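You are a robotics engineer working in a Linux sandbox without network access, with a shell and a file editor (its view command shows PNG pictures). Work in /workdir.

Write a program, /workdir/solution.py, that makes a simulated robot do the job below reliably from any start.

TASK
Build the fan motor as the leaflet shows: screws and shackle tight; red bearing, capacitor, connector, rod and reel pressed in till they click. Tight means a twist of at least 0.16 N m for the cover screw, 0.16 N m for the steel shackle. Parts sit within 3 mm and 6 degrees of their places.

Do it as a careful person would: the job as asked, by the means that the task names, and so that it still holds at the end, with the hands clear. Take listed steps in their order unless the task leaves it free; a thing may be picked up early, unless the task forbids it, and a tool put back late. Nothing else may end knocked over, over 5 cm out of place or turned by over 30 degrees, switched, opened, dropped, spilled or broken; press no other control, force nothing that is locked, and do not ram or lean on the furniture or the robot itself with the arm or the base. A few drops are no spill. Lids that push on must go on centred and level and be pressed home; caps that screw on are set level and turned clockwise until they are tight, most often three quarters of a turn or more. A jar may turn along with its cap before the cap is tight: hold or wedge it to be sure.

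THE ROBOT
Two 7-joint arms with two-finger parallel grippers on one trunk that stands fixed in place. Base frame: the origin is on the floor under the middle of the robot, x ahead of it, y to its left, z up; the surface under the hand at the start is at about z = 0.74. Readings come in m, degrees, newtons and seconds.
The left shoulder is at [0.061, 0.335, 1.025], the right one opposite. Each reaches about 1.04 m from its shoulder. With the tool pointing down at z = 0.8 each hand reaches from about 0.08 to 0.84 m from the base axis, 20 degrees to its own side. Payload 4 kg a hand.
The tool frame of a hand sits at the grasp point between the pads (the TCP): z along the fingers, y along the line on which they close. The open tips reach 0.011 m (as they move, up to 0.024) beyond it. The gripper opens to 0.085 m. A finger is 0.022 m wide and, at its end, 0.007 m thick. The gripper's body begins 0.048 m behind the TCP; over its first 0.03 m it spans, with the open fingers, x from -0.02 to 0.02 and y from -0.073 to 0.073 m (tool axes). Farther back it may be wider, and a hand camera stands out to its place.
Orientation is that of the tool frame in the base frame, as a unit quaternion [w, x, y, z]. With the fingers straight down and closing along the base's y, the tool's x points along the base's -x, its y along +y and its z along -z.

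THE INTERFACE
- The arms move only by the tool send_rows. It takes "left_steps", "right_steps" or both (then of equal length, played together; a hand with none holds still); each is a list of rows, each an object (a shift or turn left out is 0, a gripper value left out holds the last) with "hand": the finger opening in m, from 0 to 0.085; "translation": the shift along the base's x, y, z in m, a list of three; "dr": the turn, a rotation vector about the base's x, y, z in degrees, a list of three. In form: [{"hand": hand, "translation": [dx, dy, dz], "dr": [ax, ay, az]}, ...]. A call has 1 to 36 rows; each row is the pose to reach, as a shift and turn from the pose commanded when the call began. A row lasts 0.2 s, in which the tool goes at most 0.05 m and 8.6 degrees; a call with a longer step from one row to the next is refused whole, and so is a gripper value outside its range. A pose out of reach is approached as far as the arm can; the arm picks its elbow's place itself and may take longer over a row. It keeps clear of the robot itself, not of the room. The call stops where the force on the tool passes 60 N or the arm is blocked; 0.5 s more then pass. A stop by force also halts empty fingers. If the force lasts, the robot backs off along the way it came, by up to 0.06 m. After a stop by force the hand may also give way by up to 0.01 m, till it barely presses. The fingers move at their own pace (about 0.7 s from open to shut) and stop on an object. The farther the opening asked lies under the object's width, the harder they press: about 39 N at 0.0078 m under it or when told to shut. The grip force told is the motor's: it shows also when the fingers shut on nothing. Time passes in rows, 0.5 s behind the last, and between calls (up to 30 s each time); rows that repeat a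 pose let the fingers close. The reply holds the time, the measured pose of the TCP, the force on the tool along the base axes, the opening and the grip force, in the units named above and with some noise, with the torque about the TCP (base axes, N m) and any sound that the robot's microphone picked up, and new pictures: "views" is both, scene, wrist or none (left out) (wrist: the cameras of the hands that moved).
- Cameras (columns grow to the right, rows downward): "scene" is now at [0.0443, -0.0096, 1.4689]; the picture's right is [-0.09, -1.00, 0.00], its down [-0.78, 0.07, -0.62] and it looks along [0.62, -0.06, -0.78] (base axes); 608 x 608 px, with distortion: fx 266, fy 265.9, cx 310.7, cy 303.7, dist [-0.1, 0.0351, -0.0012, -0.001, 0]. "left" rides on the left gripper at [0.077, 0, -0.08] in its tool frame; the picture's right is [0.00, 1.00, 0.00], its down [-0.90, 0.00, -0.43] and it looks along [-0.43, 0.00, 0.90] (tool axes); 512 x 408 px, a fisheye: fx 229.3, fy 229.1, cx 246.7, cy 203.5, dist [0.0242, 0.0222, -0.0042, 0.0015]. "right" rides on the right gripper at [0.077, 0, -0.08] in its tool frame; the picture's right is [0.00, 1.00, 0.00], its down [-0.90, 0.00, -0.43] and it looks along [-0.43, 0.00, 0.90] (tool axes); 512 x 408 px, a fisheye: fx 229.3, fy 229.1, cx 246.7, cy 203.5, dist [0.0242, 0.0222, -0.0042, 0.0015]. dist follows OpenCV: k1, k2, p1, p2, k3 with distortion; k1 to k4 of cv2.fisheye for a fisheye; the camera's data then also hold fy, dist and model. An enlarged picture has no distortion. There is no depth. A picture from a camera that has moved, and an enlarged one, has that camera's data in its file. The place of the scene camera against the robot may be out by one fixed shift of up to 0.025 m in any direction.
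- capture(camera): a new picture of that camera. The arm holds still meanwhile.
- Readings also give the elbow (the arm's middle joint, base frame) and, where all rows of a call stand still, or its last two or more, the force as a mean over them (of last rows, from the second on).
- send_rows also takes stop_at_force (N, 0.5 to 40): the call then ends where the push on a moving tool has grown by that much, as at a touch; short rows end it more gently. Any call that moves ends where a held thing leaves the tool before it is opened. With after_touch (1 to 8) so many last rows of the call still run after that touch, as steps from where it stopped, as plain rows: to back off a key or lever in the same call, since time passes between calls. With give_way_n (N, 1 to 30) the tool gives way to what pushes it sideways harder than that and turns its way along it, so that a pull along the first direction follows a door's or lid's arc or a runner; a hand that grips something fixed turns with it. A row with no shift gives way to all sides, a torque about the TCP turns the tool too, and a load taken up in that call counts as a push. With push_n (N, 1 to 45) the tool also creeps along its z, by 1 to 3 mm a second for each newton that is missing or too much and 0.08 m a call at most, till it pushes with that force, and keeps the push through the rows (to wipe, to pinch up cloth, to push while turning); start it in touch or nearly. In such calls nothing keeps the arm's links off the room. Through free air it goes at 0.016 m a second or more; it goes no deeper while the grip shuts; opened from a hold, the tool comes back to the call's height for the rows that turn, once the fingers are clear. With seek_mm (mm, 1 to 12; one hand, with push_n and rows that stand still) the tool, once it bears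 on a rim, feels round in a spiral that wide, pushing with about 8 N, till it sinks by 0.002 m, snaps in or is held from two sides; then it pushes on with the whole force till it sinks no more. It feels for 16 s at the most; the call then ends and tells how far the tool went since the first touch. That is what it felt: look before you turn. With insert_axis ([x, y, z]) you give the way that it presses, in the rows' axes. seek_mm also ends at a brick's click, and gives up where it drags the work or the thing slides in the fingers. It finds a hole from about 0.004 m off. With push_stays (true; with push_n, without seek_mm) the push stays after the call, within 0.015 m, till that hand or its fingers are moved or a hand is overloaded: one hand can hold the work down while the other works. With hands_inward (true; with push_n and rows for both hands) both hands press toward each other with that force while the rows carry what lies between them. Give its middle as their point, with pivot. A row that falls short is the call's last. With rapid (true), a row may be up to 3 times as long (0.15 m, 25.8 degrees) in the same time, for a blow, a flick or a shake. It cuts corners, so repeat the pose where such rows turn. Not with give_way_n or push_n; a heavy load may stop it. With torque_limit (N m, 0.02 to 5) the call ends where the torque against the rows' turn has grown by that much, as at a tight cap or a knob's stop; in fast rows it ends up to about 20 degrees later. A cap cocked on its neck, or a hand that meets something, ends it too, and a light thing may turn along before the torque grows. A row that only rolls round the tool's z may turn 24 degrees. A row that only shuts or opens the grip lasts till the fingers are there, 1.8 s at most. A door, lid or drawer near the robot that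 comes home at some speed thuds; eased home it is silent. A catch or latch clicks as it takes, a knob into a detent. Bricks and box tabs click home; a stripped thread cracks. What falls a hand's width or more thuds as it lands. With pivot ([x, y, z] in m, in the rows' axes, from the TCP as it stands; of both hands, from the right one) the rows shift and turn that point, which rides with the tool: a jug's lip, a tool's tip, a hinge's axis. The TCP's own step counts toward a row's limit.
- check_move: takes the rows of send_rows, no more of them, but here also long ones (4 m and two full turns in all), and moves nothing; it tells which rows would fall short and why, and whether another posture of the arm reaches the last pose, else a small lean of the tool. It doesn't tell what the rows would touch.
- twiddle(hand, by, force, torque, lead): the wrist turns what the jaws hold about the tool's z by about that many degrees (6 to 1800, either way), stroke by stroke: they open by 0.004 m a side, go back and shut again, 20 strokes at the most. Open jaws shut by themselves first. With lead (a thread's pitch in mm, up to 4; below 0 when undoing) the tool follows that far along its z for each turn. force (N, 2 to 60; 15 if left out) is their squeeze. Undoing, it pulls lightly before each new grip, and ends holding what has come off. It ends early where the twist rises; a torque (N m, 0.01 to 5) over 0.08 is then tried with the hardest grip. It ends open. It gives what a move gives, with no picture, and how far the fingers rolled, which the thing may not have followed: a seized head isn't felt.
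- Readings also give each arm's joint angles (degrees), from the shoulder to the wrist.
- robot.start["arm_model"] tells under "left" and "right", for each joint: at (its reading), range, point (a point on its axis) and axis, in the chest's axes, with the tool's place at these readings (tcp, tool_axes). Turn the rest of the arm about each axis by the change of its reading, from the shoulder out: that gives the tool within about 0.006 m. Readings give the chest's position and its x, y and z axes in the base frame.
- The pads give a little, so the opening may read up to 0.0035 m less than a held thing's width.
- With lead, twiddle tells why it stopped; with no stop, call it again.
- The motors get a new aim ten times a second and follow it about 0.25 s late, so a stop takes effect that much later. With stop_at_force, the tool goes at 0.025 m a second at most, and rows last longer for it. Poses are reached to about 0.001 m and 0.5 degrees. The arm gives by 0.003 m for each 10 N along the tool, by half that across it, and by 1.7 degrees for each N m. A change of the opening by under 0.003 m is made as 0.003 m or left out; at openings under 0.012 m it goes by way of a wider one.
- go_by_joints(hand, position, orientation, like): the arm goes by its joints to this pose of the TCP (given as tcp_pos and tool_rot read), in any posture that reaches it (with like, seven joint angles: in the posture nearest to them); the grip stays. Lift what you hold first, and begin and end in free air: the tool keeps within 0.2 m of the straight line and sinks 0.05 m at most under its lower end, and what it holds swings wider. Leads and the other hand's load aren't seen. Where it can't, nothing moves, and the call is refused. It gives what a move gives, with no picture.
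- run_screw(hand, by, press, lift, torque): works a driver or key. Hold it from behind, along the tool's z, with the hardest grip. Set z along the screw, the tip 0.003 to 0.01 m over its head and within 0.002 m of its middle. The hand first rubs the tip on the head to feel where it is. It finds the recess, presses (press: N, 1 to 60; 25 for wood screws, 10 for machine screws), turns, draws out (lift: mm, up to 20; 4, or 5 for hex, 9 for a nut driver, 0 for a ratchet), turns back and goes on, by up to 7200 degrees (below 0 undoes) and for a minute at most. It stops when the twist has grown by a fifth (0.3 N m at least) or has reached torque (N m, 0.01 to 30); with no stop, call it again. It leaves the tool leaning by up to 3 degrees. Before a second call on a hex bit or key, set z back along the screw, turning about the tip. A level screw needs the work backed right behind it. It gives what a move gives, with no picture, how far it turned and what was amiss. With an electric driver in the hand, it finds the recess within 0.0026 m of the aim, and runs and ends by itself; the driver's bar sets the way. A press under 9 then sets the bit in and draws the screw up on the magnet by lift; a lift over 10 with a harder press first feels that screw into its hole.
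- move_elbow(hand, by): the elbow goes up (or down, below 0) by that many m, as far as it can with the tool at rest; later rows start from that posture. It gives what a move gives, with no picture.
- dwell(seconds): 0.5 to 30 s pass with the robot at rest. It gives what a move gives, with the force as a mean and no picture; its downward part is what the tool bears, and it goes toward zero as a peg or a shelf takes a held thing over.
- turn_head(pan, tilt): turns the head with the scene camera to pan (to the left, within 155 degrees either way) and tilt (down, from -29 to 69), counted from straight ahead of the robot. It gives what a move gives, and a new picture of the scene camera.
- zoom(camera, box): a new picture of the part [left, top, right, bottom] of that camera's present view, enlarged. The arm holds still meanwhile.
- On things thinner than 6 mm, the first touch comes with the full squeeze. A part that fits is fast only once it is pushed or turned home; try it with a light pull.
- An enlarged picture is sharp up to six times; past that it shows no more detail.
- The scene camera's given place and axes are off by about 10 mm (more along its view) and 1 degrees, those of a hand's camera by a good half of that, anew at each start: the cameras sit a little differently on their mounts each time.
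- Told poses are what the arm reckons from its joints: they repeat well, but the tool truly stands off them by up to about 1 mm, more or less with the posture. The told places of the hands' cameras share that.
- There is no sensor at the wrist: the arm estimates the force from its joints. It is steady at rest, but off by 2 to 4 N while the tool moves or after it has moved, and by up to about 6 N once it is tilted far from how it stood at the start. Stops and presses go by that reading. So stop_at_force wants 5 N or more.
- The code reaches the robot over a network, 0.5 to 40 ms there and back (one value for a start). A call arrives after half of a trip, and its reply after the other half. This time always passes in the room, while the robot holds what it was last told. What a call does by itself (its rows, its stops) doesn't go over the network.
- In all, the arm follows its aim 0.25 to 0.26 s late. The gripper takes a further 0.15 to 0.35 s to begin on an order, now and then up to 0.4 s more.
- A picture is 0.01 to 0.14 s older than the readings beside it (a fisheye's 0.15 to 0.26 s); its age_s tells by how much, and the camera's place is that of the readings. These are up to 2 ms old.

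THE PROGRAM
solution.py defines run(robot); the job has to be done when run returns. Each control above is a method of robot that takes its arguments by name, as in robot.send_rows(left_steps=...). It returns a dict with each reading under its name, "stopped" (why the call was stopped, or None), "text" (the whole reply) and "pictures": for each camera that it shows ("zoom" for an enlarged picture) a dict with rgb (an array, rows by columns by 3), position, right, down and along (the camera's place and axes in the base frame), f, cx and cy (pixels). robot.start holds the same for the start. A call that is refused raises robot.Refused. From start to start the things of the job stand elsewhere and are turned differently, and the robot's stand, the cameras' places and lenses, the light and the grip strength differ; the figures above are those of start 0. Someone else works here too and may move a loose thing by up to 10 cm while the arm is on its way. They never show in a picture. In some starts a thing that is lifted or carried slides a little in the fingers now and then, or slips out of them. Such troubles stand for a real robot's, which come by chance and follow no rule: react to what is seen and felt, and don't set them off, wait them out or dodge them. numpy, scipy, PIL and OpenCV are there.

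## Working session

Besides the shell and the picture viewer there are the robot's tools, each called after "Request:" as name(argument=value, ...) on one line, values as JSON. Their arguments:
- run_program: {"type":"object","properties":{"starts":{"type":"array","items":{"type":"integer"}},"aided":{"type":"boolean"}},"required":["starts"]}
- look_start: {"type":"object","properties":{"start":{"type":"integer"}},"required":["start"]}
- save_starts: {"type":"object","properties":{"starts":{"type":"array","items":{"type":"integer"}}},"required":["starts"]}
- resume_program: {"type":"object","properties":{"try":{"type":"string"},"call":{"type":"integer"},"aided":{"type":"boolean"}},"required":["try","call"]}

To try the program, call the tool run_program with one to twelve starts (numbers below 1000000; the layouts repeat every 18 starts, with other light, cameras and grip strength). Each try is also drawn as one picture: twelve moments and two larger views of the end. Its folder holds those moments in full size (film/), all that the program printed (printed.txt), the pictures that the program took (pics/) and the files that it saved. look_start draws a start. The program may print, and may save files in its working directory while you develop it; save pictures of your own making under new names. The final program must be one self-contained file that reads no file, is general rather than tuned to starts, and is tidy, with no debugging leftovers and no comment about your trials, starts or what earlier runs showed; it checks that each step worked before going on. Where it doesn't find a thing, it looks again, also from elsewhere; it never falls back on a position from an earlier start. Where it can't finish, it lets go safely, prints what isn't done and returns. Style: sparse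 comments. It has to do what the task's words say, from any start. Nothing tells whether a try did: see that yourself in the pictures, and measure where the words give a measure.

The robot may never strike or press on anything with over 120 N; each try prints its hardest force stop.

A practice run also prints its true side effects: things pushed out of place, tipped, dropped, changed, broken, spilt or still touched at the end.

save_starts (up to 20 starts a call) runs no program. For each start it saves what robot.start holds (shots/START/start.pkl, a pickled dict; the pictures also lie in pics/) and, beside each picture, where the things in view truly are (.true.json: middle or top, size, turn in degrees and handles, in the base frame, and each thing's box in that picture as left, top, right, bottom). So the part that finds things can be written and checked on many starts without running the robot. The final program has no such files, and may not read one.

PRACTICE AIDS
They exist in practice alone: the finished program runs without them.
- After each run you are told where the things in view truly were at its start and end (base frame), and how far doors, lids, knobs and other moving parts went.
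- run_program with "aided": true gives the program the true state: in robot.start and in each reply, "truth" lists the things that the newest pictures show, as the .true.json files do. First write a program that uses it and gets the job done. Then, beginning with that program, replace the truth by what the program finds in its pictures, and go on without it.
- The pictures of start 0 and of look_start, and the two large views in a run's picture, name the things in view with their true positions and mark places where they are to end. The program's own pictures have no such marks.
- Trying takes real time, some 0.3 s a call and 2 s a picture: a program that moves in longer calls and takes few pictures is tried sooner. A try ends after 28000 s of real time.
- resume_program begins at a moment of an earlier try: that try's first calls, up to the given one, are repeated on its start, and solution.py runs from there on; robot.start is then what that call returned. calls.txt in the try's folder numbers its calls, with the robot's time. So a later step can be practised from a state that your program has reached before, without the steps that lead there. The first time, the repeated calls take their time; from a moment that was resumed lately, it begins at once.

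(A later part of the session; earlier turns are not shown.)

```bash
cd /workdir && cat src/f_find.py src/g_plan.py
```

```text
# ---------------------------------------------------------------- finding things

STANDING, ON_SIDE, ON_BACK, OVERTURNED = np.eye(3), turn(Y, 90), turn(X, 90), turn(Y, 180)

# Colours (the first one is searched for), the radii of that patch, and each resting face with its range of yaw.
Looks = namedtuple("Looks", "colours radii faces")
LOOKS = {
    "cover": Looks(("cream",), (0, 80), ((STANDING, 120),)),
    "stator": Looks(("copper", "grey"), (25, 58), ((STANDING, 1),)),
    "canopy": Looks(("brown", "dark brown"), (0, 50), ((STANDING, 1), (ON_SIDE, 360))),
    "ring": Looks(("white", "grey"), (60, 75), ((STANDING, 1),)),
    "bracket": Looks(("white", "grey"), (0, 42), ((STANDING, 360),)),
    "rod": Looks(("dark brown", "brown", "grey"), (0, 14), ((STANDING, 1), (ON_SIDE, 360))),
    "driver": Looks(("orange", "grey"), (0, 12), ((ON_SIDE, 360),)),
    "capacitor": Looks(("yellow",), (0, 17), ((STANDING, 180), (ON_BACK, 180), (ON_SIDE, 180))),
    "connector": Looks(("green", "brass"), (0, 12), ((STANDING, 180), (ON_BACK, 180), (ON_SIDE, 180))),
    "red bearing": Looks(("red", "grey"), (8, 14), ((STANDING, 1), (ON_SIDE, 180))),
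    "blue bearing": Looks(("blue", "grey"), (9, 15), ((STANDING, 1), (ON_SIDE, 180))),
    "spacer": Looks(("brass",), (6, 12), ((STANDING, 1), (ON_SIDE, 180))),
    "reel": Looks(("black", "grey"), (0, 14), ((ON_SIDE, 180),)),
    "shackle": Looks(("grey",), (0, 17), ((STANDING, 180), (ON_SIDE, 360), (ON_BACK, 360), (OVERTURNED, 180))),
    **dict.fromkeys(SCREWS, Looks(("grey",), (0, 5), ((ON_SIDE, 360), (OVERTURNED, 1)))),
}
LIKELY = 0.36


def likeness(piece, name, pose):
    """How well a pose explains the edges and the colours of a picture; about 1 for a plain match."""
    outline = piece.covered(pose(SHAPES[name].triangles))
    inside, coloured = outline & (piece.votes != 0), piece.votes > 0
    near = cv2.distanceTransform((~inside).astype(np.uint8), cv2.DIST_L2, 3) < 7 * piece.scale(pose.p)
    overlap = (inside & coloured).sum() / max((inside | coloured & near).sum(), 0.7 * outline.sum(), 1)
    return (min(support([piece], SHAPES[name], pose, 0.4), 1.3) + overlap) / 2


def right_way_up(views, name, pose, before):
    """Turns a box end for end where the dots of its top, or else what was known before, say so."""
    shape = SHAPES[name]
    other = pose.turned(turn(pose.R[:, 1], 180), pose(shape.middle))
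    facing, view, shown = max(((unit(v.camera.p - q(shape.middle)) @ q.R[:, 2], v, q) for v in views for q in (pose, other)),
                              key=lambda option: option[0])
    on, beside = (shown([(x, side * y, shape.high[2]) for x in DOTS[name] for side in (-1, 1)]) for y in (0.5, 4.3))
    if facing < 0.3 or not view.sees(np.vstack([on, beside])).all():
        return pose if pose.R[:, 2] @ before.R[:, 2] > 0 else other
    difference = view.sample(view.tones(), on[None])[0] - view.sample(view.tones(), beside[None])[0]
    dotted = np.median(np.linalg.norm(difference, axis=1)) > 0.3
    return shown if dotted else (other if shown is pose else pose)


class Finder:
    def __init__(self, bench):
        self.bench = bench

    def votes(self, view, name, colours, by_all):
        """1 where a picture has the colours, -1 where not, and 0 on other things, or only on those of like colours."""
        alike = set(LOOKS[name].colours)
        others = [pose(SHAPES[other].triangles) for other, pose in self.bench.places.items()
                  if other not in (name, "board") and (by_all or other in LOOKS and alike & set(LOOKS[other].colours))]
        explained = cv2.dilate(view.covered(np.concatenate([view.hand, *others])).astype(np.uint8), np.ones((5, 5), np.uint8))
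        floor, leaflet = map(view.covered, self.bench.backdrop)
        mask = view.mask(*colours) & ~leaflet & ~(floor & view.mask("grey", "cream"))
        return (2 * mask.astype(np.float32) - 1) * (explained == 0)

    def sightings(self, views, name, by_all):
        """Places where the views show an unexplained patch of the thing's colour, best first."""
        (inner, outer), middle = LOOKS[name].radii, self.bench.board.p
        cell, ground, found, places = max(1, outer / 14), self.bench.relief(name), [], []
        reach = int((1.5 * outer + 4) / cell)
        r = np.hypot(*np.mgrid[-reach:reach + 1, -reach:reach + 1]) * cell
        core = (r >= inner) & (r <= outer)
        kernel = (core - 0.35 * ((r > 1.15 * outer + 2) & (r < reach * cell) | (r < 0.8 * inner))) / core.sum()
        z = middle[2] + min(SHAPES[name].middle[2], LOOKS[name].radii[1], 35)
        for view in views:
            corners = view.on_plane([(0, 0), (0, view.size[1]), (view.size[0], 0), view.size], z)[:, :2]
            low, high = np.clip([corners.min(0), corners.max(0)], middle[:2] - (350, 590), middle[:2] + (450, 590))
            if min(high - low) < 20:
                continue
            grid = np.mgrid[low[0]:high[0]:cell, low[1]:high[1]:cell, z:z + 1].transpose(1, 2, 3, 0)[:, :, 0]
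            shine = 1 + 2 * np.clip(view.tones()[..., 2], 0, 1)
            patch = shine * (self.votes(view, name, LOOKS[name].colours[:1], by_all) > 0)
            response = cv2.filter2D(view.sample(patch, grid), -1, kernel, borderType=cv2.BORDER_CONSTANT)
            peaks = (response > 0.15) & (response == cv2.dilate(response, np.ones((reach, reach), np.uint8)))
            for strength, place in zip(response[peaks], grid[peaks]):
                lower = view.on_plane(view.project(place), z - 12)
                found.append((strength, lower if ground.at(lower) < middle[2] - 6 else place))
        for _, place in sorted(found, key=lambda f: -f[0]):
            if all(norm(place - other) > 0.6 * outer + 5 for other in places):
                places.append(place)
        return places

    def rests(self, name, place, ground):
        """The poses in which a thing may lie at about a place."""
        shape, poses = SHAPES[name], []
        level, step = ground.is_level(place, shape.radius + 3), 5 if shape.radius > 100 else 12
        for face, span in LOOKS[name].faces:
            for yaw in range(0, span, step):
                if level and yaw:
                    poses.append(poses[-1].turned(turn(Z, step), poses[-1](shape.middle)))
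                    continue
                tried = []
                for shift in [0 * X] if level else [0 * X, 6 * X, -6 * X, 6 * Y, -6 * Y]:
                    pose = ground.rest(shape, turn(Z, yaw) @ face, place + shift)
                    if all(angle(pose.R[2], other.R[2]) > 7 or abs(pose.p[2] - other.p[2]) > 4 for other in tried):
                        tried.append(pose)
                poses += tried
        for hole in self.holes(name, place, 12):
            poses += [Pose(hole)] + [Pose(hole + Z, turn(Z, yaw) @ turn(Y, by)) for by in (24, 42) for yaw in range(0, 360, 30)]
        return poses

    def holes(self, name, place, reach):
        """Where the foot of a screw would be in the holes near a place."""
        holes = list(self.bench.board(STRIP_HOLES))
        if "cover" in self.bench.places:
            holes += [self.bench.places["cover"](ear.p) for ear in EARS]
        return [hole for hole in holes if name in SCREWS and norm(flat(hole - place)) < reach]

    def in_hole(self, name, pose):
        return pose.tilt < 50 and bool(self.holes(name, pose.p, 4))

    def piece(self, view, name, place, span):
        piece = view.around(place, SHAPES[name].radius + span + 4, self.bench.triangles(name))
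        piece.votes = self.votes(piece, name, LOOKS[name].colours, False)
        return piece

    def best_pieces(self, views, name, place, span):
        """The best piece of picture from each of the two best standpoints."""
        radius = min(SHAPES[name].radius, 95)
        probes = place + radius * np.array([turn(Z, a) @ X * r for a in range(0, 360, 45) for r in (0.4, 1)])
        others, ranked, chosen = self.bench.triangles(name), [], []
        for view in views:
            if view.sees(probes).mean() > 0.4:
                shown = view.around(place, radius + 10, others).sees(probes).mean()
                ranked.append((shown ** 4 * view.scale(place) * unit(view.camera.p - place)[2] ** 3, shown, view))
        for _, shown, view in sorted(ranked, key=lambda r: -r[0]):
            if not chosen or shown > 0.8 and norm(view.camera.p - chosen[0].camera.p) > 50:
                chosen.append(view)
        return [self.piece(view, name, place, span) for view in chosen[:2]]

    def fit(self, pieces, name, place, span, guesses=()):
        """The likeness and the pose of a thing within span of a place in the first piece."""
        shape, ground, first, best = SHAPES[name], self.bench.relief(name), pieces[0], (0, None)
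        poses = [pose + flat(first.on_plane(first.project(place), pose(shape.middle)[2]) - pose(shape.middle))
                 for pose in self.rests(name, place, ground)]
        ranked = sweep(first, shape, poses + list(guesses), span, np.clip(shape.radius / 25, 0.4, 2))
        for _, pose in ranked[:8]:
            pose = refine([first], shape, pose, 1 + shape.radius / 25, (1e3, 1e3, 0, 0, 0, 1e3), rounds=4)
            rested = refine([first], shape, ground.rest(shape, pose.R, pose(shape.middle)), 1.5,
                            (1e3, 1e3, 0, 0, 0, 1e3), rounds=4)
            in_hole = self.in_hole(name, pose)
            misplaced = pose.tilt / 8 if in_hole else min(norm(rested(shape.middle) - pose(shape.middle)), 10)
            for candidate, penalty in ((pose, 0.015 * misplaced), (rested, 0))[:2 - in_hole]:
                fits = [candidate] + [refine([piece], shape, candidate, 2.5, (1e3, 1e3, 1e3, 0, 0, 1e3), rounds=4)
                                      for piece in pieces[1:]]
                scores = [likeness(piece, name, fit) for piece, fit in zip(pieces, fits)]
                score = np.average(scores, weights=(2, 1)[:len(scores)]) - penalty
                best = max(best, (score, candidate), key=lambda b: b[0])
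        return best

    def fit_resting(self, pieces, name, pose):
        """Fits a pose closely; on uneven ground it may tilt."""
        shape = SHAPES[name]
        resting = refine(pieces, shape, pose, 1.5, (1e3, 1e3, 0, 0, 0, 20))
        if self.bench.relief(name).is_level(pose(shape.middle), shape.radius + 3) or pose.tilt < 5 and self.in_hole(name, pose):
            return resting
        free = refine(pieces, shape, pose, 2 + shape.radius / 25, (0.02, 0.02, 0, 0, 0, 0.5), rounds=9)
        return free if support(pieces, shape, free) > 1.07 * support(pieces, shape, resting) else resting

    def fit_seated(self, pieces, name, seat):
        """The likeness and the pose of a thing that is in a seat or stuck on the way in."""
        shape = SHAPES[name]
        turns = [np.eye(3)] + [turn(axis, by) for axis in (X, Y, Z) for by in (-6, -3, 3, 6)]
        starts = [seat.turned(R, seat(shape.middle)) + lift * Z for R in turns for lift in (0, 3, 6)]
        starts = [seat] + sorted(starts, key=lambda pose: -support(pieces, shape, pose, 1))[:3]
        tilting = 2 / shape.radius ** 1.5
        fits = [refine(pieces, shape, pose, 2, (tilting, tilting, 0.002, 0, 0, 0.1), rounds=8, prior=seat) for pose in starts]
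        pose = max(fits, key=lambda pose: support(pieces, shape, pose))
        return np.mean([likeness(piece, name, pose) for piece in pieces]), pose

    def study(self, views, name, seat):
        """Fits a known thing anew in close views, the first from above; False if it is not there."""
        shape, places, before = SHAPES[name], self.bench.places, self.bench.places[name]
        place, span = before(shape.middle), 7 + 0.15 * shape.radius
        others = self.bench.triangles("board")
        nearby = [view.around(place, shape.radius + 35, others) for view in views]
        places["board"] = refine(nearby, SHAPES["board"], places["board"], 4, (1e5, 1e5, 1e3, 3, 3, 1e4))
        pieces = [self.piece(view, name, place, span) for view in views]
        score, pose = self.fit(pieces, name, place, span, [before])
        seated = self.fit_seated(pieces, name, seat) if seat else (0, None)
        log("  likeness", score, seated[0])  #dev
        if max(score, seated[0]) < LIKELY:
            return False
        pose = seated[1] if seat and seated[0] > score - 0.05 else self.fit_resting(pieces, name, pose)
        places[name] = right_way_up(pieces, name, pose, before) if name in DOTS else pose
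        return True

    def find(self, views, name, least=LIKELY, by_all=True, avoid=()):
        """Looks for a thing in the views and notes where it is."""
        self.bench.places.pop(name, None)
        span, best = 6 + 0.3 * SHAPES[name].radius, (least, None)
        places = [p for p in self.sightings(views, name, by_all) if all(norm(flat(p - q)) > span + 4 for q in avoid)]
        for place in places[:14]:
            pieces = self.best_pieces(views, name, place, span)
            best = max(best, self.fit(pieces, name, place, span) if pieces else best, key=lambda b: b[0])
            if best[0] > 0.7:
                break
        if best[1] is not None:
            self.bench.places[name] = best[1]
        return best[0]
# ---------------------------------------------------------------- grasps and paths

# The tool's pose in the thing's frame; a grasp that is not final only serves to lay the thing down anew.
Grasps = namedtuple("Grasps", "R p width cost final")
Plan = namedtuple("Plan", "arm name grasp width start target final")
ALL_ROUND = range(-180, 180, 10)


def pinches(width, centre, half, depths, leans=(0,), sideways=(0,), R=np.eye(3), final=range(-180, 180)):
    """Grasps that close along y of R on a patch of contact. Depths are those of the tips past its centre."""
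    contacts = np.mgrid[-1:1:7j, 0:1, -1:1:9j].reshape(3, -1).T * (half[0], 0, half[1])
    for lean, aside, depth in itertools.product(leans, sideways, depths):
        tool = turn(Y, lean) @ DOWN
        x, _, z = (contacts @ tool).T
        share = np.clip(np.minimum(11 - abs(x - aside), depth - z) / 2.5, 0, 1).mean()
        if share > (0.15 if half[0] else 0.3):
            place = centre + R @ tool @ (aside, 0, depth - finger_tip(width))
            yield R @ tool, place, width, 3 * (1 - share) ** 2 + (aside / 15) ** 2, lean in final and share > 0.3


def grasps(*groups):
    return Grasps(*map(np.array, zip(*itertools.chain(*groups))))


def spread(*offsets):
    return (0, *offsets, *(-offset for offset in offsets))


def box_grasps(x, y, z):
    options = dict(depths=(-4, -1, 2, 5, 8, 11), sideways=spread(3, 6, 10, 15))
    return grasps(pinches(2 * x, z * Z, (y, z), leans=ALL_ROUND, R=turn(Z, 90), final=(0,), **options),
                  pinches(2 * y, z * Z, (x, z), leans=ALL_ROUND, final=(), **options),
                  pinches(2 * z, z * Z, (x, y), leans=ALL_ROUND[::3], R=ON_BACK, final=(), **options))


def race_grasps(width, height):
    return grasps(pinches(width, height / 2 * Z, (0, height / 2 - 0.5), (1, 2, 3.2), range(-100, 101, 10),
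                          spread(4, 7), final=(-10, 0, 10)))


def stem_grasps(width, centre, half, depths):
    return grasps(pinches(width, centre * Z, (0, half), depths),
                  pinches(width, centre * Z, (0, half), (3, 6), [a for a in range(-110, 111, 10) if abs(a) > 20], final=()))


GRASPS = {
    "red bearing": race_grasps(32, 10),
    "blue bearing": race_grasps(35, 11),
    "spacer": race_grasps(22.8, 8),
    "ring": grasps(*(pinches(12.7, (0, 67.6, 7), (0, 7), (1, 3), R=turn(Z, a)) for a in (0, 180))),
    "stator": stem_grasps(14.8, 79, 13, (13,)),
    "cover": grasps(*(pinches(48.2, 30 * Z, (0, 5), (4.3,), R=turn(Z, a)) for a in range(0, 120, 15))),
    "bracket": grasps(*(pinches(23.2, 14.4 * Z, (0, 4), (4,), R=turn(Z, a)) for a in (-90, 90))),
    "capacitor": box_grasps(18, 8.5, 13),
    "connector": box_grasps(14, 6.5, 9),
    "rod": stem_grasps(20.5, 105, 10, (10,)),
    "canopy": stem_grasps(35.8, 71, 7, (7,)),
    "shackle": grasps(pinches(29, 34 * Z, (12, 14), (12,), R=turn(Z, 90)),
                      *(pinches(width, 26 * Z, (13, 14), (-1, 2, 5, 8, 11), ALL_ROUND, spread(3, 6, 10, 15), R, ())
                        for width, R in ((29, turn(Z, 90)), (29.8, np.eye(3))))),
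    "reel": grasps(pinches(33.4, 18 * Z, (0, 9), (4, 7), (60, 70, 80, 90, 100, 110, 120), final=(90,))),
    "driver": grasps(*(pinches(28.4, 124 * Z, (0, 9), (4, 6, 8, 10), (-90,), R=turn(Z, a)) for a in spread(11))),
    **dict.fromkeys(SCREWS, grasps(
        pinches(9, 13.5 * Z, (0, 1.5), np.arange(2, 5.1, 0.6), range(-180, 180, 5), spread(2, 4, 5, 6, 7, 8), final=range(-50, 51)),
        pinches(4.8, 5 * Z, (0, 4), (1.8, 2.6), (-110, -100, -90, 90, 100, 110), spread(2, 4, 6, 8), final=()),
        *(pinches(16.3, 8 * Z, (0, 2), (1.5, 2.3, 3), range(-40, 41, 5), spread(3, 5, 7),
                  turn(Y, 10.5) @ turn(Z, -90) @ ON_BACK @ turn(Z, a), ()) for a in (0, 180)))),
}


def spins(count):
    return np.array([turn(Z, 360 * i / count) for i in range(count)])


# The turns about its middle that leave a thing looking the same.
SYMMETRIES = {name: spins(24) for name in GRASPS}
SYMMETRIES.update(cover=spins(3), bracket=spins(1), capacitor=spins(2), connector=spins(2), shackle=spins(2), driver=spins(1),
                  reel=np.concatenate([spins(24), spins(24) @ OVERTURNED]))


def levelled(name, pose):
    """The same pose, spun so that the y axis of a round thing lies level."""
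    if len(SYMMETRIES[name]) < 24 and name != "driver" or min(pose.tilt, 180 - pose.tilt) < 2:
        return pose
    y = unit(np.cross(Z, pose.R[:, 2]))
    return Pose(pose.p, np.c_[np.cross(y, pose.R[:, 2]), y, pose.R[:, 2]])


def clearance(ground, R, p, width, play, thorough=True, slack=1):
    """How far the hand could sink at each of the tool's poses."""
    R, p = np.reshape(R, (-1, 3, 3)).transpose(0, 2, 1).astype(np.float32), np.reshape(p, (-1, 1, 3)).astype(np.float32)
    gaps = np.zeros(len(R))
    fingers, body = hand_points(round(float(width), 1), play, thorough)
    for first in range(0, len(R), 200):
        some = slice(first, first + 200)
        gaps[some] = np.minimum(ground.widened(slack).gap(fingers @ R[some] + p[some]),
                                ground.widened(8 + slack).gap(body @ R[some] + p[some]) - 2)
    return gaps


def floor_margin(name):
    """The tips have to go right down to the floor for a screw."""
    return 0.15 if name in SCREWS else 1.25


def way_in(tool, height):
    """The pose from which the open fingers slide down on either side of a thing."""
    return tool + height * unit(Z - tool.R[2, 1] * tool.R[:, 1])


def path(arm, ground, start, goal, load=()):
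    """Corners of a path that rises just enough to clear everything."""
    cloud = np.vstack([*(points[::3] for points in hand_points(0, 42)), *load])
    level = max(start.p[2], goal.p[2])
    poses = arm.route([goal.at_height(level)], 25, 12, start.at_height(level))
    level += max(0, 18 - min(ground.widened(18).gap(pose(cloud)) for pose in poses))
    if level > 1250:
        raise Trouble("there is no clear way")
    return [start.at_height(level), goal.at_height(level), goal]


class Holds:
    """The cost of each grasp on a thing in one of some poses, by arm, grasp and pose."""

    def __init__(self, arms, name, poses, ground, thorough, drop=0, watched=False):
        self.thorough, self.given = thorough, poses
        table, middle = GRASPS[name], SHAPES[name].middle
        self.poses = [pose @ Pose(middle - R @ middle, R) for pose in poses for R in SYMMETRIES[name]]
        turns, places = np.array([q.R for q in self.poses]), np.array([q.p for q in self.poses]) + drop * Z
        lean = np.degrees(np.arccos(np.clip(-table.R[:, :, 2] @ turns[:, 2].T, -1, 1)))
        skew = np.degrees(np.arcsin(np.clip(abs(table.R[:, :, 1] @ turns[:, 2].T), 0, 1)))
        self.grasp, self.pose = np.nonzero((lean < 62) & (skew < (28 if thorough else 5)))
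        self.R = turns[self.pose] @ table.R[self.grasp]
        self.p = places[self.pose] + np.einsum("kij,kj->ki", turns[self.pose], table.p[self.grasp])
        cost = ((lean / 45) ** 2 + (skew / 12) ** 2)[self.grasp, self.pose]
        if watched:
            steepness = self.R[:, 2] @ (0.6, 0, -0.8)
            cost += np.where(steepness > 0.42, 3 * np.maximum(0.8 - steepness, 0), np.inf)
        self.cost = cost + np.array([arm.strain(self.R, self.p) for arm in arms])
        checks = [(3, False, 1, np.inf)] + [(3, True, 1, np.inf), (6, True, 3, 1.0)] * thorough
        for width, (play, dense, slack, penalty) in itertools.product(np.unique(table.width), checks):
            open_ = np.flatnonzero(np.isfinite(self.cost).any(0) & (table.width[self.grasp] == width))
            gaps = clearance(ground, self.R[open_], self.p[open_], width, play, dense, slack)
            self.cost[:, open_[gaps < floor_margin(name) + 0.3 * (not thorough)]] += penalty
        self.count = len(table.cost)

    def best(self):
        """The least cost by arm and grasp."""
        least = np.full((2, self.count), np.inf)
        for side in range(2):
            np.minimum.at(least[side], self.grasp, self.cost[side])
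        return least

    def choose(self, side, grasp, like=None):
        options = np.flatnonzero(self.grasp == grasp)
        turning = 0 if like is None else 0.3 * (3 - np.einsum("kij,ij->k", self.R[options], like))
        return options[np.argmin(self.cost[side, options] + turning)]

    def forbid(self, side, option):
        self.cost[side, np.einsum("kij,ij->k", self.R, self.R[option]) > 2.93] = np.inf


def free_places(ground, board, radius, count):
    """Places on the board with the most level room round them."""
    free = (abs(ground.heights - board.p[2]) < 0.7).astype(np.uint8)
    room, places = cv2.distanceTransform(free, cv2.DIST_L2, 3), []
    x, y = np.indices(room.shape) + (ground.corner - board.p[:2])[:, None, None]
    score = np.where(room > radius + 12, np.minimum(room, radius + 50) - 0.06 * np.hypot(2 * x + 40, y), -np.inf)
    while len(places) < count and np.isfinite(score.max()):
        best = np.unravel_index(score.argmax(), score.shape)
        places.append(board.p + (x[best], y[best], 0))
        score[np.hypot(x - x[best], y - y[best]) < 110] = -np.inf
    return places


class Planner:
    """Finds a grasp that takes a thing to one of its seats, or else to a rest from which it gets there."""

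    def __init__(self, arms, bench, name, seats, drop, preferred):
        self.arms, self.name, self.table = arms, name, GRASPS[name]
        self.board, self.ground = bench.board, bench.relief(name)
        self.start = Holds(arms, name, [levelled(name, bench.places[name])], self.ground, True, watched=True)
        self.seats = Holds(arms, name, seats, self.ground, True, drop)
        self.seats.cost[:, ~self.table.final[self.seats.grasp]] = np.inf
        self.own = self.table.cost + 0.6 * np.array([[arm is not preferred] for arm in arms])
        self.rests = None

    def list_rests(self):
        shape, self.rests = SHAPES[self.name], []
        faces = [(face, span) for face, span in LOOKS[self.name].faces if face is not OVERTURNED]
        for place, (face, span) in itertools.product(free_places(self.ground, self.board, shape.radius, 4), faces):
            rest = self.ground.rest(shape, face, place) if face is not STANDING else Pose(place)
            for yaw in range(0, span if face is STANDING else 360, 30):
                pose = levelled(self.name, rest.turned(turn(Z, yaw), place))
                self.rests.append(Holds(self.arms, self.name, [pose], self.ground, False))

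    def next_move(self):
        """The arm, the grasp and the holds at the end of the first move of the cheapest way."""
        while True:
            first, last = self.start.best() + self.own, self.seats.best()
            if self.rests is None and (first + last).min() > 7:
                self.list_rests()
            ends = [self.seats] + (self.rests or [])
            costs = np.array([last] + [rest.best() for rest in ends[1:]])
            onward = np.r_[0, np.full(len(ends) - 1, np.inf)]
            for _ in range(3):
                after = (costs + onward[:, None, None]).min(0) + self.table.cost
                onward[1:] = 4 + (costs[1:] + after).min((1, 2), initial=np.inf)
            total = first + costs + onward[:, None, None]
            if not np.isfinite(total.min()):
                raise Trouble(f"no grasp takes the {self.name} to its place")
            end, side, grasp = np.unravel_index(total.argmin(), total.shape)
            if ends[end].thorough:
                return side, grasp, ends[end]
            self.rests[end - 1] = Holds(self.arms, self.name, ends[end].given, self.ground, True)

    def plan(self, make_ready, entry):
        for _ in range(25):
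            side, index, end = self.next_move()
            arm, grasp = self.arms[side], Pose(self.table.p[index], self.table.R[index])
            source = self.start.choose(side, index)
            sink = end.choose(side, index, self.start.R[source])
            plan = Plan(arm, self.name, grasp, self.table.width[index], self.start.poses[self.start.pose[source]],
                        end.poses[end.pose[sink]], end is self.seats)
            make_ready(arm)
            pick, put = plan.start @ grasp, plan.target @ grasp
            corners, blame = [], (self.start, source)
            try:
                corners += path(arm, self.ground, arm.aim, way_in(pick, 45)) + [pick]
                if arm.reaches(corners):
                    blame, load = (end, sink), [grasp.inv()(SHAPES[self.name].skin)]
                    corners += path(arm, self.ground, way_in(pick, 30), put + (entry * plan.final + 25) * Z, load) + [put]
                    if arm.reaches(corners):
                        return plan
            except Trouble:
                pass
            blame[0].forbid(side, blame[1])
        raise Trouble(f"no arm reaches the {self.name} and its place")
```

```bash
cd /workdir && cat src/h_look.py src/i_hands.py
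```

```text
# ---------------------------------------------------------------- looking round

def board_in_scene(picture):
    """About where the middle of the green board is, from the scene camera."""
    view = View(picture)
    grid = np.mgrid[100:1000:4, -800:800:4, 750:751].transpose(1, 2, 3, 0)[:, :, 0].astype(float)
    pixels = cv2.projectPoints(view.camera.inv()(grid).reshape(-1, 1, 3), np.zeros(3), np.zeros(3), lens_matrix(picture),
                               np.array(picture["dist"], float))[0].reshape(*grid.shape[:2], 2)
    red, green, blue = np.log(cv2.remap(view.rgb, pixels.astype(np.float32), None, cv2.INTER_LINEAR) + 10.0).transpose(2, 0, 1)
    greenish = np.clip((green - red) * 4, 0, 1) * np.clip((green - blue) * 8 + 0.5, 0, 1)
    inner, outer = (cv2.boxFilter(greenish, -1, size, normalize=False, borderType=cv2.BORDER_CONSTANT)
                    for size in ((195, 80), (215, 100)))
    return Pose(grid[np.unravel_index((2 * inner - outer).argmax(), inner.shape)])


class Workshop:
    """Both arms, and what they know of the bench."""

    def __init__(self, robot):
        readings = dict(robot.start)
        self.arms = [Arm(robot, side, readings) for side in ("left", "right")]
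        self.mounted = ["base"]
        self.bench = self.finder = self.places = None

    def other(self, arm):
        return self.arms[arm is self.arms[0]]

    def arm_for(self, point):
        """The arm on a point's side; near the middle, the one that is at work."""
        divide = 0.4 * self.bench.board.p[1] - sum(90 * arm.sign for arm in self.arms if not arm.parked)
        return self.arms[int(point[1] < divide)]

    def travel(self, arm, goal, width=None):
        load = [arm.load.pose(SHAPES[arm.load.name].skin)] if arm.load else []
        rise, *rest = path(arm, self.bench.relief(), arm.aim, goal, load)
        if width is not None and rise.p[2] > arm.aim.p[2] + 10:
            arm.move(rise)
        arm.move(rise, *rest, width=width, step=35 if arm.load else 45)

    def park(self, arm):
        if not arm.parked:
            self.travel(arm, arm.park)

    def make_ready(self, arm):
        self.park(self.other(arm))

    def begin(self):
        for arm in self.arms:
            arm.move(arm.pose.at_height(arm.park.p[2]), arm.park)
        scene = self.arms[0].call("capture", camera="scene")["pictures"]["scene"]
        base = board_in_scene(scene) @ BASE_ON_BOARD
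        first = self.calibrate(self.arms[0], base)
        second = self.calibrate(self.arms[1], first)
        base = Pose((first.p + second.p) / 2, turn(Z, (first.yaw + second.yaw) / 2))
        for arm, wall in zip(self.arms, ROOM):
            arm.room = arm.sign * (base.p[1] + wall) - 130
        self.bench = Bench(base @ BASE_ON_BOARD.inv())
        self.finder, self.places = Finder(self.bench), self.bench.places
        self.places["base"] = base
        self.find_leaflet(scene)
        views = self.survey(0)
        self.places["board"] = refine(views, SHAPES["board"], self.bench.board, 5, (1e4, 1e4, 0, 0, 0, 1e4))
        self.bench.find_backdrop(views)
        self.find_all(views)

    def calibrate(self, arm, base):
        """Finds how a hand's camera sits, from views all round the lower cover."""
        shape, views = SHAPES["base"], []
        ahead = bearing_of(base.p - arm.shoulder) + 180
        for roll, height, lean in ((0, 290, 0), (-110, 220, 22), (-110, 108, 0), (0, 108, 0), (110, 108, 0), (110, 220, 22)):
            R = tool_turn(ahead + roll) @ turn(Y, lean)
            goal = arm.seeing(base(shape.middle) - R @ arm.camera.R[:, 2] * height, R) if lean else Pose(base(height * Z), R)
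            arm.move(goal, goal, width=85)
            views.append(arm.view(base(shape.middle), 105 if views else 170))
            if len(views) == 1:
                base = sweep(views[0], shape, [base], 70, 2)[0][1]
        base, arm.mount = calibrate(views, shape, base)
        if support(views, shape, base) < 0.3:
            raise Trouble("the lower cover is not to be seen")
        arm.tint = np.median(views[0].sample(views[0].tones(), base(np.c_[circle_of(360, 110), np.zeros(360)])[None])[0], 0)
        log("calibrated", arm.side, base.p, base.yaw, support(views, shape, base))  #dev
        level = Pose(arm.aim.p, tool_turn(tool_yaw(arm.aim.R)))
        arm.move(level.at_height(base.p[2] + 250), level.at_height(1050), arm.park)
        return base

    def find_leaflet(self, scene):
        """The scene camera's place is known only roughly, so the leaflet is measured against the board."""
        board, shape = self.bench.board, SHAPES["leaflet"]
        box_ = window(scene, View(scene).camera.inv()(board((130, 0, 60))), 400)
        view = View(self.arms[0].call("zoom", camera="scene", box=box_)["pictures"]["zoom"])
        seen = sweep(view, SHAPES["board"], [board @ Pose(dz * Z) for dz in range(-40, 41, 10)], 70, 3)[0][1]
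        seen = refine([view], SHAPES["board"], seen, 10, (0.1, 0.1, 0, 0, 0, 0))
        guesses = [seen @ Pose((228, 0, -12), turn(Z, yaw)) for yaw in range(-18, 19, 3)]
        brightness = view.tones()[..., 2]
        view.votes = np.where(brightness > np.percentile(brightness, 70), 0.3, -0.3).astype(np.float32)
        found = refine([view], shape, sweep(view, shape, guesses, 120, 3)[0][1], 8, (1e3, 1e3, 0, 0, 0, 1e3), seen.R)
        self.places["leaflet"] = board @ seen.inv() @ found
        log("leaflet", self.places["leaflet"].p - board.p, self.places["leaflet"].yaw, support([view], shape, found, 2))  #dev
        keep("leaflet", view, [("board", seen), ("leaflet", found)])  #dev

    def standpoints(self, arm, point, distance, slopes, dislike=lambda eyes: 0):
        """Poses with the fingers down from which the camera sees a point at these angles from the vertical."""
        ground, options = self.bench.relief(), []
        for yaw, farther in itertools.product(range(0, 360, 30), (1, 1.2, 1.45, 1.8)):
            R = tool_turn(yaw)
            eyes = [point + distance * farther * turn(R[:, 1], -slope) @ Z for slope in slopes]
            poses = [arm.seeing(eye, R) for eye in eyes]
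            turns, places = np.array([R] * len(poses)), np.array([pose.p for pose in poses])
            cost = arm.strain(turns, places).mean() + 3 * farther + abs(wrap(yaw - tool_yaw(arm.aim.R))) / 300
            if np.isfinite(cost) and clearance(ground, turns, places, 85, 0, slack=12).min() > 15:
                options.append((cost + dislike(eyes), poses))
        for _, poses in sorted(options, key=lambda option: option[0])[:6]:
            if arm.reaches(path(arm, ground, arm.aim, poses[0]) + poses[1:]):
                return poses
        raise Trouble("there is no standpoint for the camera")

    def overview(self, arm, point):
        self.make_ready(arm)
        self.travel(arm, self.standpoints(arm, point, 300, (4,))[0], 85)
        views = [arm.view(point, radius) for radius in (135, 240)]
        [keep("over", v, [], places=self.places, floor=self.bench.backdrop) for v in views]  #dev
        return views

    def survey(self, round_):
        """Pictures of the whole table from above; each round takes other standpoints."""
        views, columns = [], ((0, 210, 420), (105, 315, 500))[round_ % 2]
        rows = ((-105, 100), (-160, 0, 130))[round_ % 2]
        for arm in self.arms:
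            for i, y in enumerate(columns[::-1]):
                for x in rows[::1 if i % 2 else -1]:
                    if y or (x > 0) == (arm.sign > 0):
                        with contextlib.suppress(Trouble):
                            views += self.overview(arm, self.bench.board((x, arm.sign * y, 0)))
        return views

    def loose(self):
        held = [arm.load.name for arm in self.arms if arm.load]
        return [name for name in LOOKS if name not in self.mounted + held]

    def find_all(self, views):
        for name in self.loose():
            self.places.pop(name, None)
        for name in self.loose():
            score = self.finder.find(views, name)
            log("found", name, score, *told(self, name))  #dev

    def study(self, name, seats):
        """Looks closely at a thing, from above and aslant; False if it is not where it was."""
        shape, pose = SHAPES[name], self.places[name]
        point, others = pose(shape.middle), np.concatenate(self.bench.triangles(name))
        seat = next((seat for seat in seats if norm(seat(shape.middle) - point) < 10), None)
        first = self.arm_for(point)

        def dislike(eyes):
            covered = np.mean([hidden(pose(shape.skin[::6]), eye, others).mean() for eye in eyes])
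            return 12 * covered - 3 * (name in DOTS) * abs(unit(eyes[1] - point) @ pose.R[:, 2])

        for arm in (first, self.other(first)):
            with contextlib.suppress(Trouble):
                self.make_ready(arm)
                views = []
                for standpoint in self.standpoints(arm, point, max(175, 130 + shape.radius), (5, 35), dislike):
                    self.travel(arm, standpoint, 85)
                    views.append(arm.view(point, shape.radius + 30))
                found = self.finder.study(views, name, seat)
                log("study", name, found, *told(self, name))  #dev
                [keep("study", v, [(name, self.places[name])], name=name, places=self.places, before=pose) for v in views]  #dev
                return found
        return False

    def locate(self, name, seats=()):
        """Finds a thing: where it was, then round about, then anywhere."""
        if name in self.places and self.study(name, seats):
            return
        last, middle = self.places.pop(name, None), SHAPES[name].middle
        for round_ in range(last is None, 4):
            if round_:
                views = self.survey(round_)
                self.find_all(views)
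            else:
                point = np.r_[last(middle)[:2], self.bench.board.p[2]]
                views = self.overview(self.arm_for(point), point)
            mistaken = []
            for least, by_all in ((LIKELY, True), (LIKELY, False), (0.18, True), (0.18, True), (0.18, False)):
                score = self.finder.find(views, name, least, by_all, mistaken)
                log("sought", name, round_, least, by_all, score, *told(self, name))  #dev
                if name in self.places:
                    if self.study(name, seats):
                        return
                    mistaken.append(self.places.pop(name)(middle))
        raise Trouble(f"the {name} is nowhere to be seen")

    def sight(self, arm, name, point, radius):
        """A picture in which everything but one thing counts as being in the way."""
        load = [(arm.pose @ arm.load.pose)(SHAPES[arm.load.name].triangles)] if arm.load and arm.load.name != name else []
        return arm.view(point, radius).around(point, 2 * radius, self.bench.triangles(name) + load)

    def measure_motor(self, arm):
        anchor = "cover" if "cover" in self.mounted else "base"
        shape, before = SHAPES[anchor], self.places[anchor]
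        view = self.sight(arm, anchor, before(shape.middle), 100)
        found = refine([view], shape, before, 4, (1e4, 1e4, 0.002, 0, 0, 2), rounds=8)
        log("  motor", found.p - before.p, found.yaw - before.yaw, support([view], shape, found))  #dev
        keep("motor", view, [(anchor, found)], before=before)  #dev
        for name in self.mounted:
            self.places[name] = found @ before.inv() @ self.places[name]

    def measure(self, arm, name, point, radius):
        """Measures a mounted part closely round a point."""
        view = self.sight(arm, name, point, radius)
        spin = 0.01 if name in ("bracket", "shackle") else 1e3
        found = refine([view], SHAPES[name], self.places[name], 2.2, (1e3, 1e3, spin, 0.05, 0.05, 100))
        log("  host", name, found.p - self.places[name].p, found.yaw, support([view], SHAPES[name], found))  #dev
        keep("host", view, [(name, found)], before=self.places[name])  #dev
        self.places[name] = found
# ---------------------------------------------------------------- picking up and putting down

# Poses in the tool's frame: the one believed, and the one that the picture gave when it was last taken.
Load = namedtuple("Load", "name width pose pictured")


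def fit_held(view, name, expected, tool, width, search):
    """The pose of a thing between the pads, where it may have turned a little and sunk."""
    shape, pads = SHAPES[name], tool((finger_tip(width) - 4) * Z)
    apt = np.array([4 if name == "ring" else 1.2, 2.5 if name in ("stator", "rod") else 5, 4, 0.7, 0.4, 3])
    firm, pivot = 0.25 / (apt * np.repeat([np.radians(shape.radius), 1], 3)) ** 2, expected.inv()(pads)

    def merit(pose, slack):
        change = np.r_[rotvec(pose.R @ expected.R.T) @ tool.R, (pose(pivot) - pads) @ tool.R]
        return support([view], shape, pose, slack) - 0.02 * np.log1p((change / apt) ** 2).sum()

    starts = [expected]
    if search:
        turns = [np.eye(3)] + [turn(tool.R[:, k], a * apt[k]) for k in range(3) for a in spread(0.6, 1.2, 2, 3)[1:]]
        slid = [expected.turned(R, pads) - down * Z for R in turns for down in (0, 2, 4.5, 7, 10)]
        starts += sorted(slid, key=lambda pose: -merit(pose, 1))[:4]
    fits = [refine([view], shape, pose, 1.5 if search else 0.6, firm, tool.R, 7, expected, pivot) for pose in starts]
    return max(fits, key=lambda pose: merit(pose, 0.3))


def widest_play(ground, name, tool, width, most):
    """How far each finger can open beyond a thing, with some room to spare."""
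    for play in np.arange(most, 3, -1.5):
        if clearance(ground, tool.R, tool.p, width, play, slack=2)[0] > floor_margin(name) - 1:
            return play
    return 3


class Hands(Workshop):
    def recheck(self, arm, name, pose):
        """The pose of a thing right under the hand, if it is still there."""
        shape, point = SHAPES[name], pose(SHAPES[name].middle)
        piece = self.finder.piece(arm.view(point, min(shape.radius + 14, 115)), name, point, 12)
        slid = [found for _, found in sweep(piece, shape, [pose], 5, np.clip(shape.radius / 25, 0.4, 1))]
        fits = [refine([piece], shape, start, 1.8, (1e3, 1e3, 0.01, 0, 0, 1e3)) for start in [pose] + slid]
        score, found = max(((likeness(piece, name, fit), fit) for fit in fits), key=lambda f: f[0])
        log("  recheck", name, score, found.p - pose.p)  #dev
        keep("recheck", piece, [(name, found)], before=pose)  #dev
        if score < 0.8 * LIKELY:
            raise Trouble(f"the {name} is no longer where it was")
        self.places[name] = found
        return found

    def pick(self, plan):
        arm, name, ground = plan.arm, plan.name, self.bench.relief(plan.name)
        tool = plan.start @ plan.grasp
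        room = clearance(ground, tool.R, tool.p, plan.width, 3)[0]
        self.travel(arm, way_in(tool, 45), plan.width + 2 * widest_play(ground, name, tool, plan.width, 9))
        pose = self.recheck(arm, name, plan.start)
        tool = pose @ plan.grasp
        arm.move(way_in(tool, 40))
        if all(arm.feel(way_in(tool, 3), force) > 2.5 for force in (7, 10)):
            raise Trouble(f"the fingers met something on the way to the {name}")
        arm.settle(way_in(tool, 2.5), lift=0.4)
        if room < 1.2:
            arm.feel(tool - 4 * Z, 6)
            higher = arm.pose.p[2] - tool.p[2] + room
            log("  touch", higher, room, arm.read("wrist_force"))  #dev
            arm.move(arm.aim + 1.0 * Z)
            pose = self.recheck(arm, name, pose)
            arm.settle(pose @ plan.grasp + (np.clip(higher, -2.5, 2.5) + 0.5 - room) * Z, lift=0)
        else:
            arm.move(tool)
        self.close_on(arm, name, plan.width, pose)

    def lift(self, arm):
        arm.move(way_in(arm.aim, 30), step=15)

    def close_on(self, arm, name, width, pose):
        """Grips a thing and measures how it sits between the pads."""
        shape = SHAPES[name]
        arm.grip(0)
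        log("  grip", name, arm.width, width, arm.pose.p, arm.pose.R[:, 2], *told(self, name, pose))  #dev
        if not width - 3.6 < arm.width < width + 1.8:
            raise Trouble(f"the fingers did not close on the {name}")
        del self.places[name]
        view = self.sight(arm, name, pose(shape.middle), min(shape.radius + 10, 100))
        pose = refine([view], shape, pose, 2, (0.3, 0.3, 0.01, 0, 0, 100))
        pictured = fit_held(view, name, pose, arm.pose, width, False)
        arm.load = Load(name, width, arm.pose.inv() @ pose, arm.pose.inv() @ pictured)
        log("  held", arm.load.pose(shape.middle), arm.load.pictured(shape.middle), pose.tilt, support([view], shape, pictured))  #dev
        keep("held", view, [(name, pose)])  #dev

    def holds(self, arm):
        return arm.load is not None and arm.width > arm.load.width - 4.5

    def gauge(self, arm):
        """Notes how far the load has slid in the fingers."""
        load, tool = arm.load, arm.pose
        if not self.holds(arm):
            raise Trouble(f"the {load.name} has left the fingers")
        shape, expected = SHAPES[load.name], tool @ load.pictured
        view = arm.view(expected(shape.middle), min(shape.radius + 16, 100))
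        found = fit_held(view, load.name, expected, tool, load.width, True)
        shift = np.linalg.norm(view.project(found(shape.skin)) - view.project(expected(shape.skin)), axis=1)
        shift = shift.mean() / view.scale(found.p)
        log("  gauge", shift, tool.inv()(found(shape.middle)) - load.pictured(shape.middle), rotvec(tool.R.T @ found.R @ load.pictured.R.T), support([view], shape, found), arm.width)  #dev
        keep("gauge", view, [(load.name, found)], before=expected)  #dev
        if shift > (0.5 if load.name in SCREWS else 0.15):
            pictured = tool.inv() @ found
            arm.load = load._replace(pose=pictured @ load.pictured.inv() @ load.pose, pictured=pictured)
        log("  in hand", *told(self, load.name, arm.pose @ arm.load.pose))  #dev

    def release(self, arm, lands=None):
        load, ground = arm.load, self.bench.relief()
        arm.grip(load.width + 2 * widest_play(ground, load.name, arm.pose + 2 * Z, load.width, 6))
        self.places[load.name], arm.load = lands or arm.pose @ load.pose, None
        arm.move(way_in(arm.aim, 45), step=20)

    def put_down(self, arm, target):
        self.travel(arm, target @ arm.load.pose.inv() + 25 * Z)
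        self.gauge(arm)
        tool = target @ arm.load.pose.inv()
        arm.move(tool + 12 * Z)
        arm.feel(tool - 3 * Z, 6)
        arm.move(arm.aim + 0.6 * Z)
        log("  put", (arm.pose @ arm.load.pose).p - target.p)  #dev
        self.release(arm, target)

    def recover(self, arm):
        """Empties a hand without dropping anything and lifts it clear."""
        arm.aim = arm.pose
        if arm.load and not self.holds(arm):
            shape, last = SHAPES[arm.load.name], arm.pose @ arm.load.pose
            self.places[arm.load.name] = self.bench.relief().rest(shape, last.R, last(shape.middle))
            arm.load = None
        if arm.load:
            shape, ground = SHAPES[arm.load.name], self.bench.relief()
            self.lift(arm)
            held = arm.pose @ arm.load.pose
            for place in free_places(ground, self.bench.board, min(shape.radius, 80), 4):
                target = held + flat(place - held(shape.middle))
                target -= ground.gap(target(shape.skin)) * Z
                tool = target @ arm.load.pose.inv()
                if clearance(ground, tool.R, tool.p, arm.load.width, 3)[0] > -8 and arm.reaches([tool]):
                    return self.put_down(arm, target)
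            arm.feel(arm.aim - 170 * Z)
            self.release(arm)
        elif not arm.parked:
            if arm.read("grasp_force") > 5 and arm.width > 2:
                arm.grip(arm.width + 10)
            arm.move(arm.aim - 60 * arm.aim.R[:, 2] if arm.aim.R[2, 2] > -0.45 else way_in(arm.aim, 30), step=20)
```

```bash
cd /workdir && cat dev/show.py dev/build.py dev/resume.py dev/ed.py; wc -l runs/032_start*/log.txt
```

```text
import sys; sys.path.insert(0,'/workdir/dev')
from tools import *
def unplain(x):
    if isinstance(x,(tuple,list)) and len(x)==3 and isinstance(x[0],str) and x[0]=='P': return Pose(x[1],x[2])
    if isinstance(x,dict): return {k:unplain(v) for k,v in x.items()}
    if isinstance(x,list): return [unplain(v) for v in x]
    return x
def folder(run): return sorted(glob.glob(f'/workdir/runs/*{run}' if 'start' in run else f'/workdir/runs/{run}*'))[-1]
def K(run,n):
    e=unplain(pickle.load(open(f'{folder(run)}/k{int(n):03d}.pkl','rb'))); v=View.__new__(View)
    v.rgb=cv2.imdecode(e['jpg'],1); v.camera=v.told=e['camera']; v.f=e['f']; v.centre=e['centre']; v.tint=e['tint']; v.hand=e['hand'].astype(float); v.blockers=e['blockers'].astype(float); v.size=np.array(v.rgb.shape[1::-1]); v.slopes={}; v.votes=None
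    e['v']=v; return e
if __name__=='__main__':
    cols,size=int(sys.argv[1]),int(sys.argv[2]); ims=[]
    for a in sys.argv[3:]:
        if 'start' in a: run=a; continue
        for n in (range(int(a.split('-')[0]),int(a.split('-')[1])+1) if '-' in a else [a]):
            e=K(run,n); ims.append(overlay(e['v'],[(SHAPES[m],q) for m,q in e['items']],size/max(e['v'].size),f"{run.split('start')[1]}:{n} {e['tag']}"))
    mont(ims,cols=cols,size=size)
def bench_of(e):
    B=Bench(e['places']['board']); B.places.update(e['places']); B.backdrop=e.get('floor',B.backdrop); return B
def tags(run,a=1,b=999):
    return [(n,pickle.load(open(f,'rb'))['tag']) for n in range(a,b+1) for f in glob.glob(f'{folder(run)}/k{n:03d}.pkl')]
def job_at(run,call):
    ns=globals(); exec(open('/workdir/dev/resume.py').read(),ns)
    job=Job.__new__(Job); restore(job,pickle.load(open(f'{folder(run)}/s{int(call):04d}.pkl','rb'))); return job
def log(*a): print(*a)
import glob,sys,re,base64,zlib
mode=sys.argv[1] if len(sys.argv)>1 else 'dev'
parts=[open(f).read() for f in sorted(glob.glob('/workdir/src/*.py'))]
s='\n\n'.join(parts); extras=sys.argv[2:]
if mode=='final':
    s=''.join(l for l in s.splitlines(True) if not l.rstrip().endswith('#dev'))
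else:
    s+='\n\n'+open('/workdir/dev/devlog.py').read()
    if mode=='resume':
        s+='\n_SAVED=%r\n'%base64.b64encode(zlib.compress(open(f'/workdir/runs/{extras[0]}/s{int(extras[1]):04d}.pkl','rb').read()))+open('/workdir/dev/resume.py').read(); extras=extras[2:]
    for extra in extras: s+='\n\n'+open(extra).read()
open('/workdir/solution.py','w').write(s); compile(s,'solution.py','exec'); print(len(s.splitlines()),'lines')
def _unplain(x):
    if isinstance(x,(tuple,list)) and len(x)==3 and isinstance(x[0],str) and x[0]=='P': return Pose(x[1],x[2])
    if isinstance(x,dict): return {k:_unplain(v) for k,v in x.items()}
    if isinstance(x,list): return [_unplain(v) for v in x]
    return x
def restore(job,d,robot=None):
    d=_unplain(d); readings=dict(d['readings']); job.arms=[]
    for a in d['arms']:
        arm=Arm.__new__(Arm); vars(arm).update(a,robot=robot,readings=readings); arm.load=arm.load and Load(*arm.load); job.arms.append(arm)
    vars(job).update(d['job']); job.bench=Bench(d['places']['board']); job.bench.places.update(d['places']); job.bench.backdrop=d['floor']
    job.views=[]; job.finder,job.places=Finder(job.bench),job.bench.places
    return d
if '_SAVED' in globals():
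    import base64,zlib
    _mount=Job.mount; Job.mount=lambda self,step: step.name in self.mounted or _mount(self,step)
    _tighten=Job.tighten_screws; Job.tighten_screws=lambda self: not self.untight or _tighten(self)
    def _init(self,robot): self._robot=robot
    def _begin(self):
        robot=vars(self).pop('_robot'); _STATE.update(restore(self,pickle.loads(zlib.decompress(base64.b64decode(_SAVED))),robot)['state'])
    Job.__init__=_init; Job.begin=_begin
def sub(f,a,b,n=1):
    f='/workdir/src/'+f+'.py' if '/' not in f else f
    s=open(f).read(); assert s.count(a)>=1,(f,a); assert n!=1 or s.count(a)==1,('many',f,a); open(f,'w').write(s.replace(a,b))
   585 runs/032_start0/log.txt
   357 runs/032_start10/log.txt
   241 runs/032_start14/log.txt
  1245 runs/032_start2/log.txt
   467 runs/032_start3/log.txt
   323 runs/032_start4/log.txt
   864 runs/032_start7/log.txt
   982 runs/032_start8/log.txt
  5064 total
```

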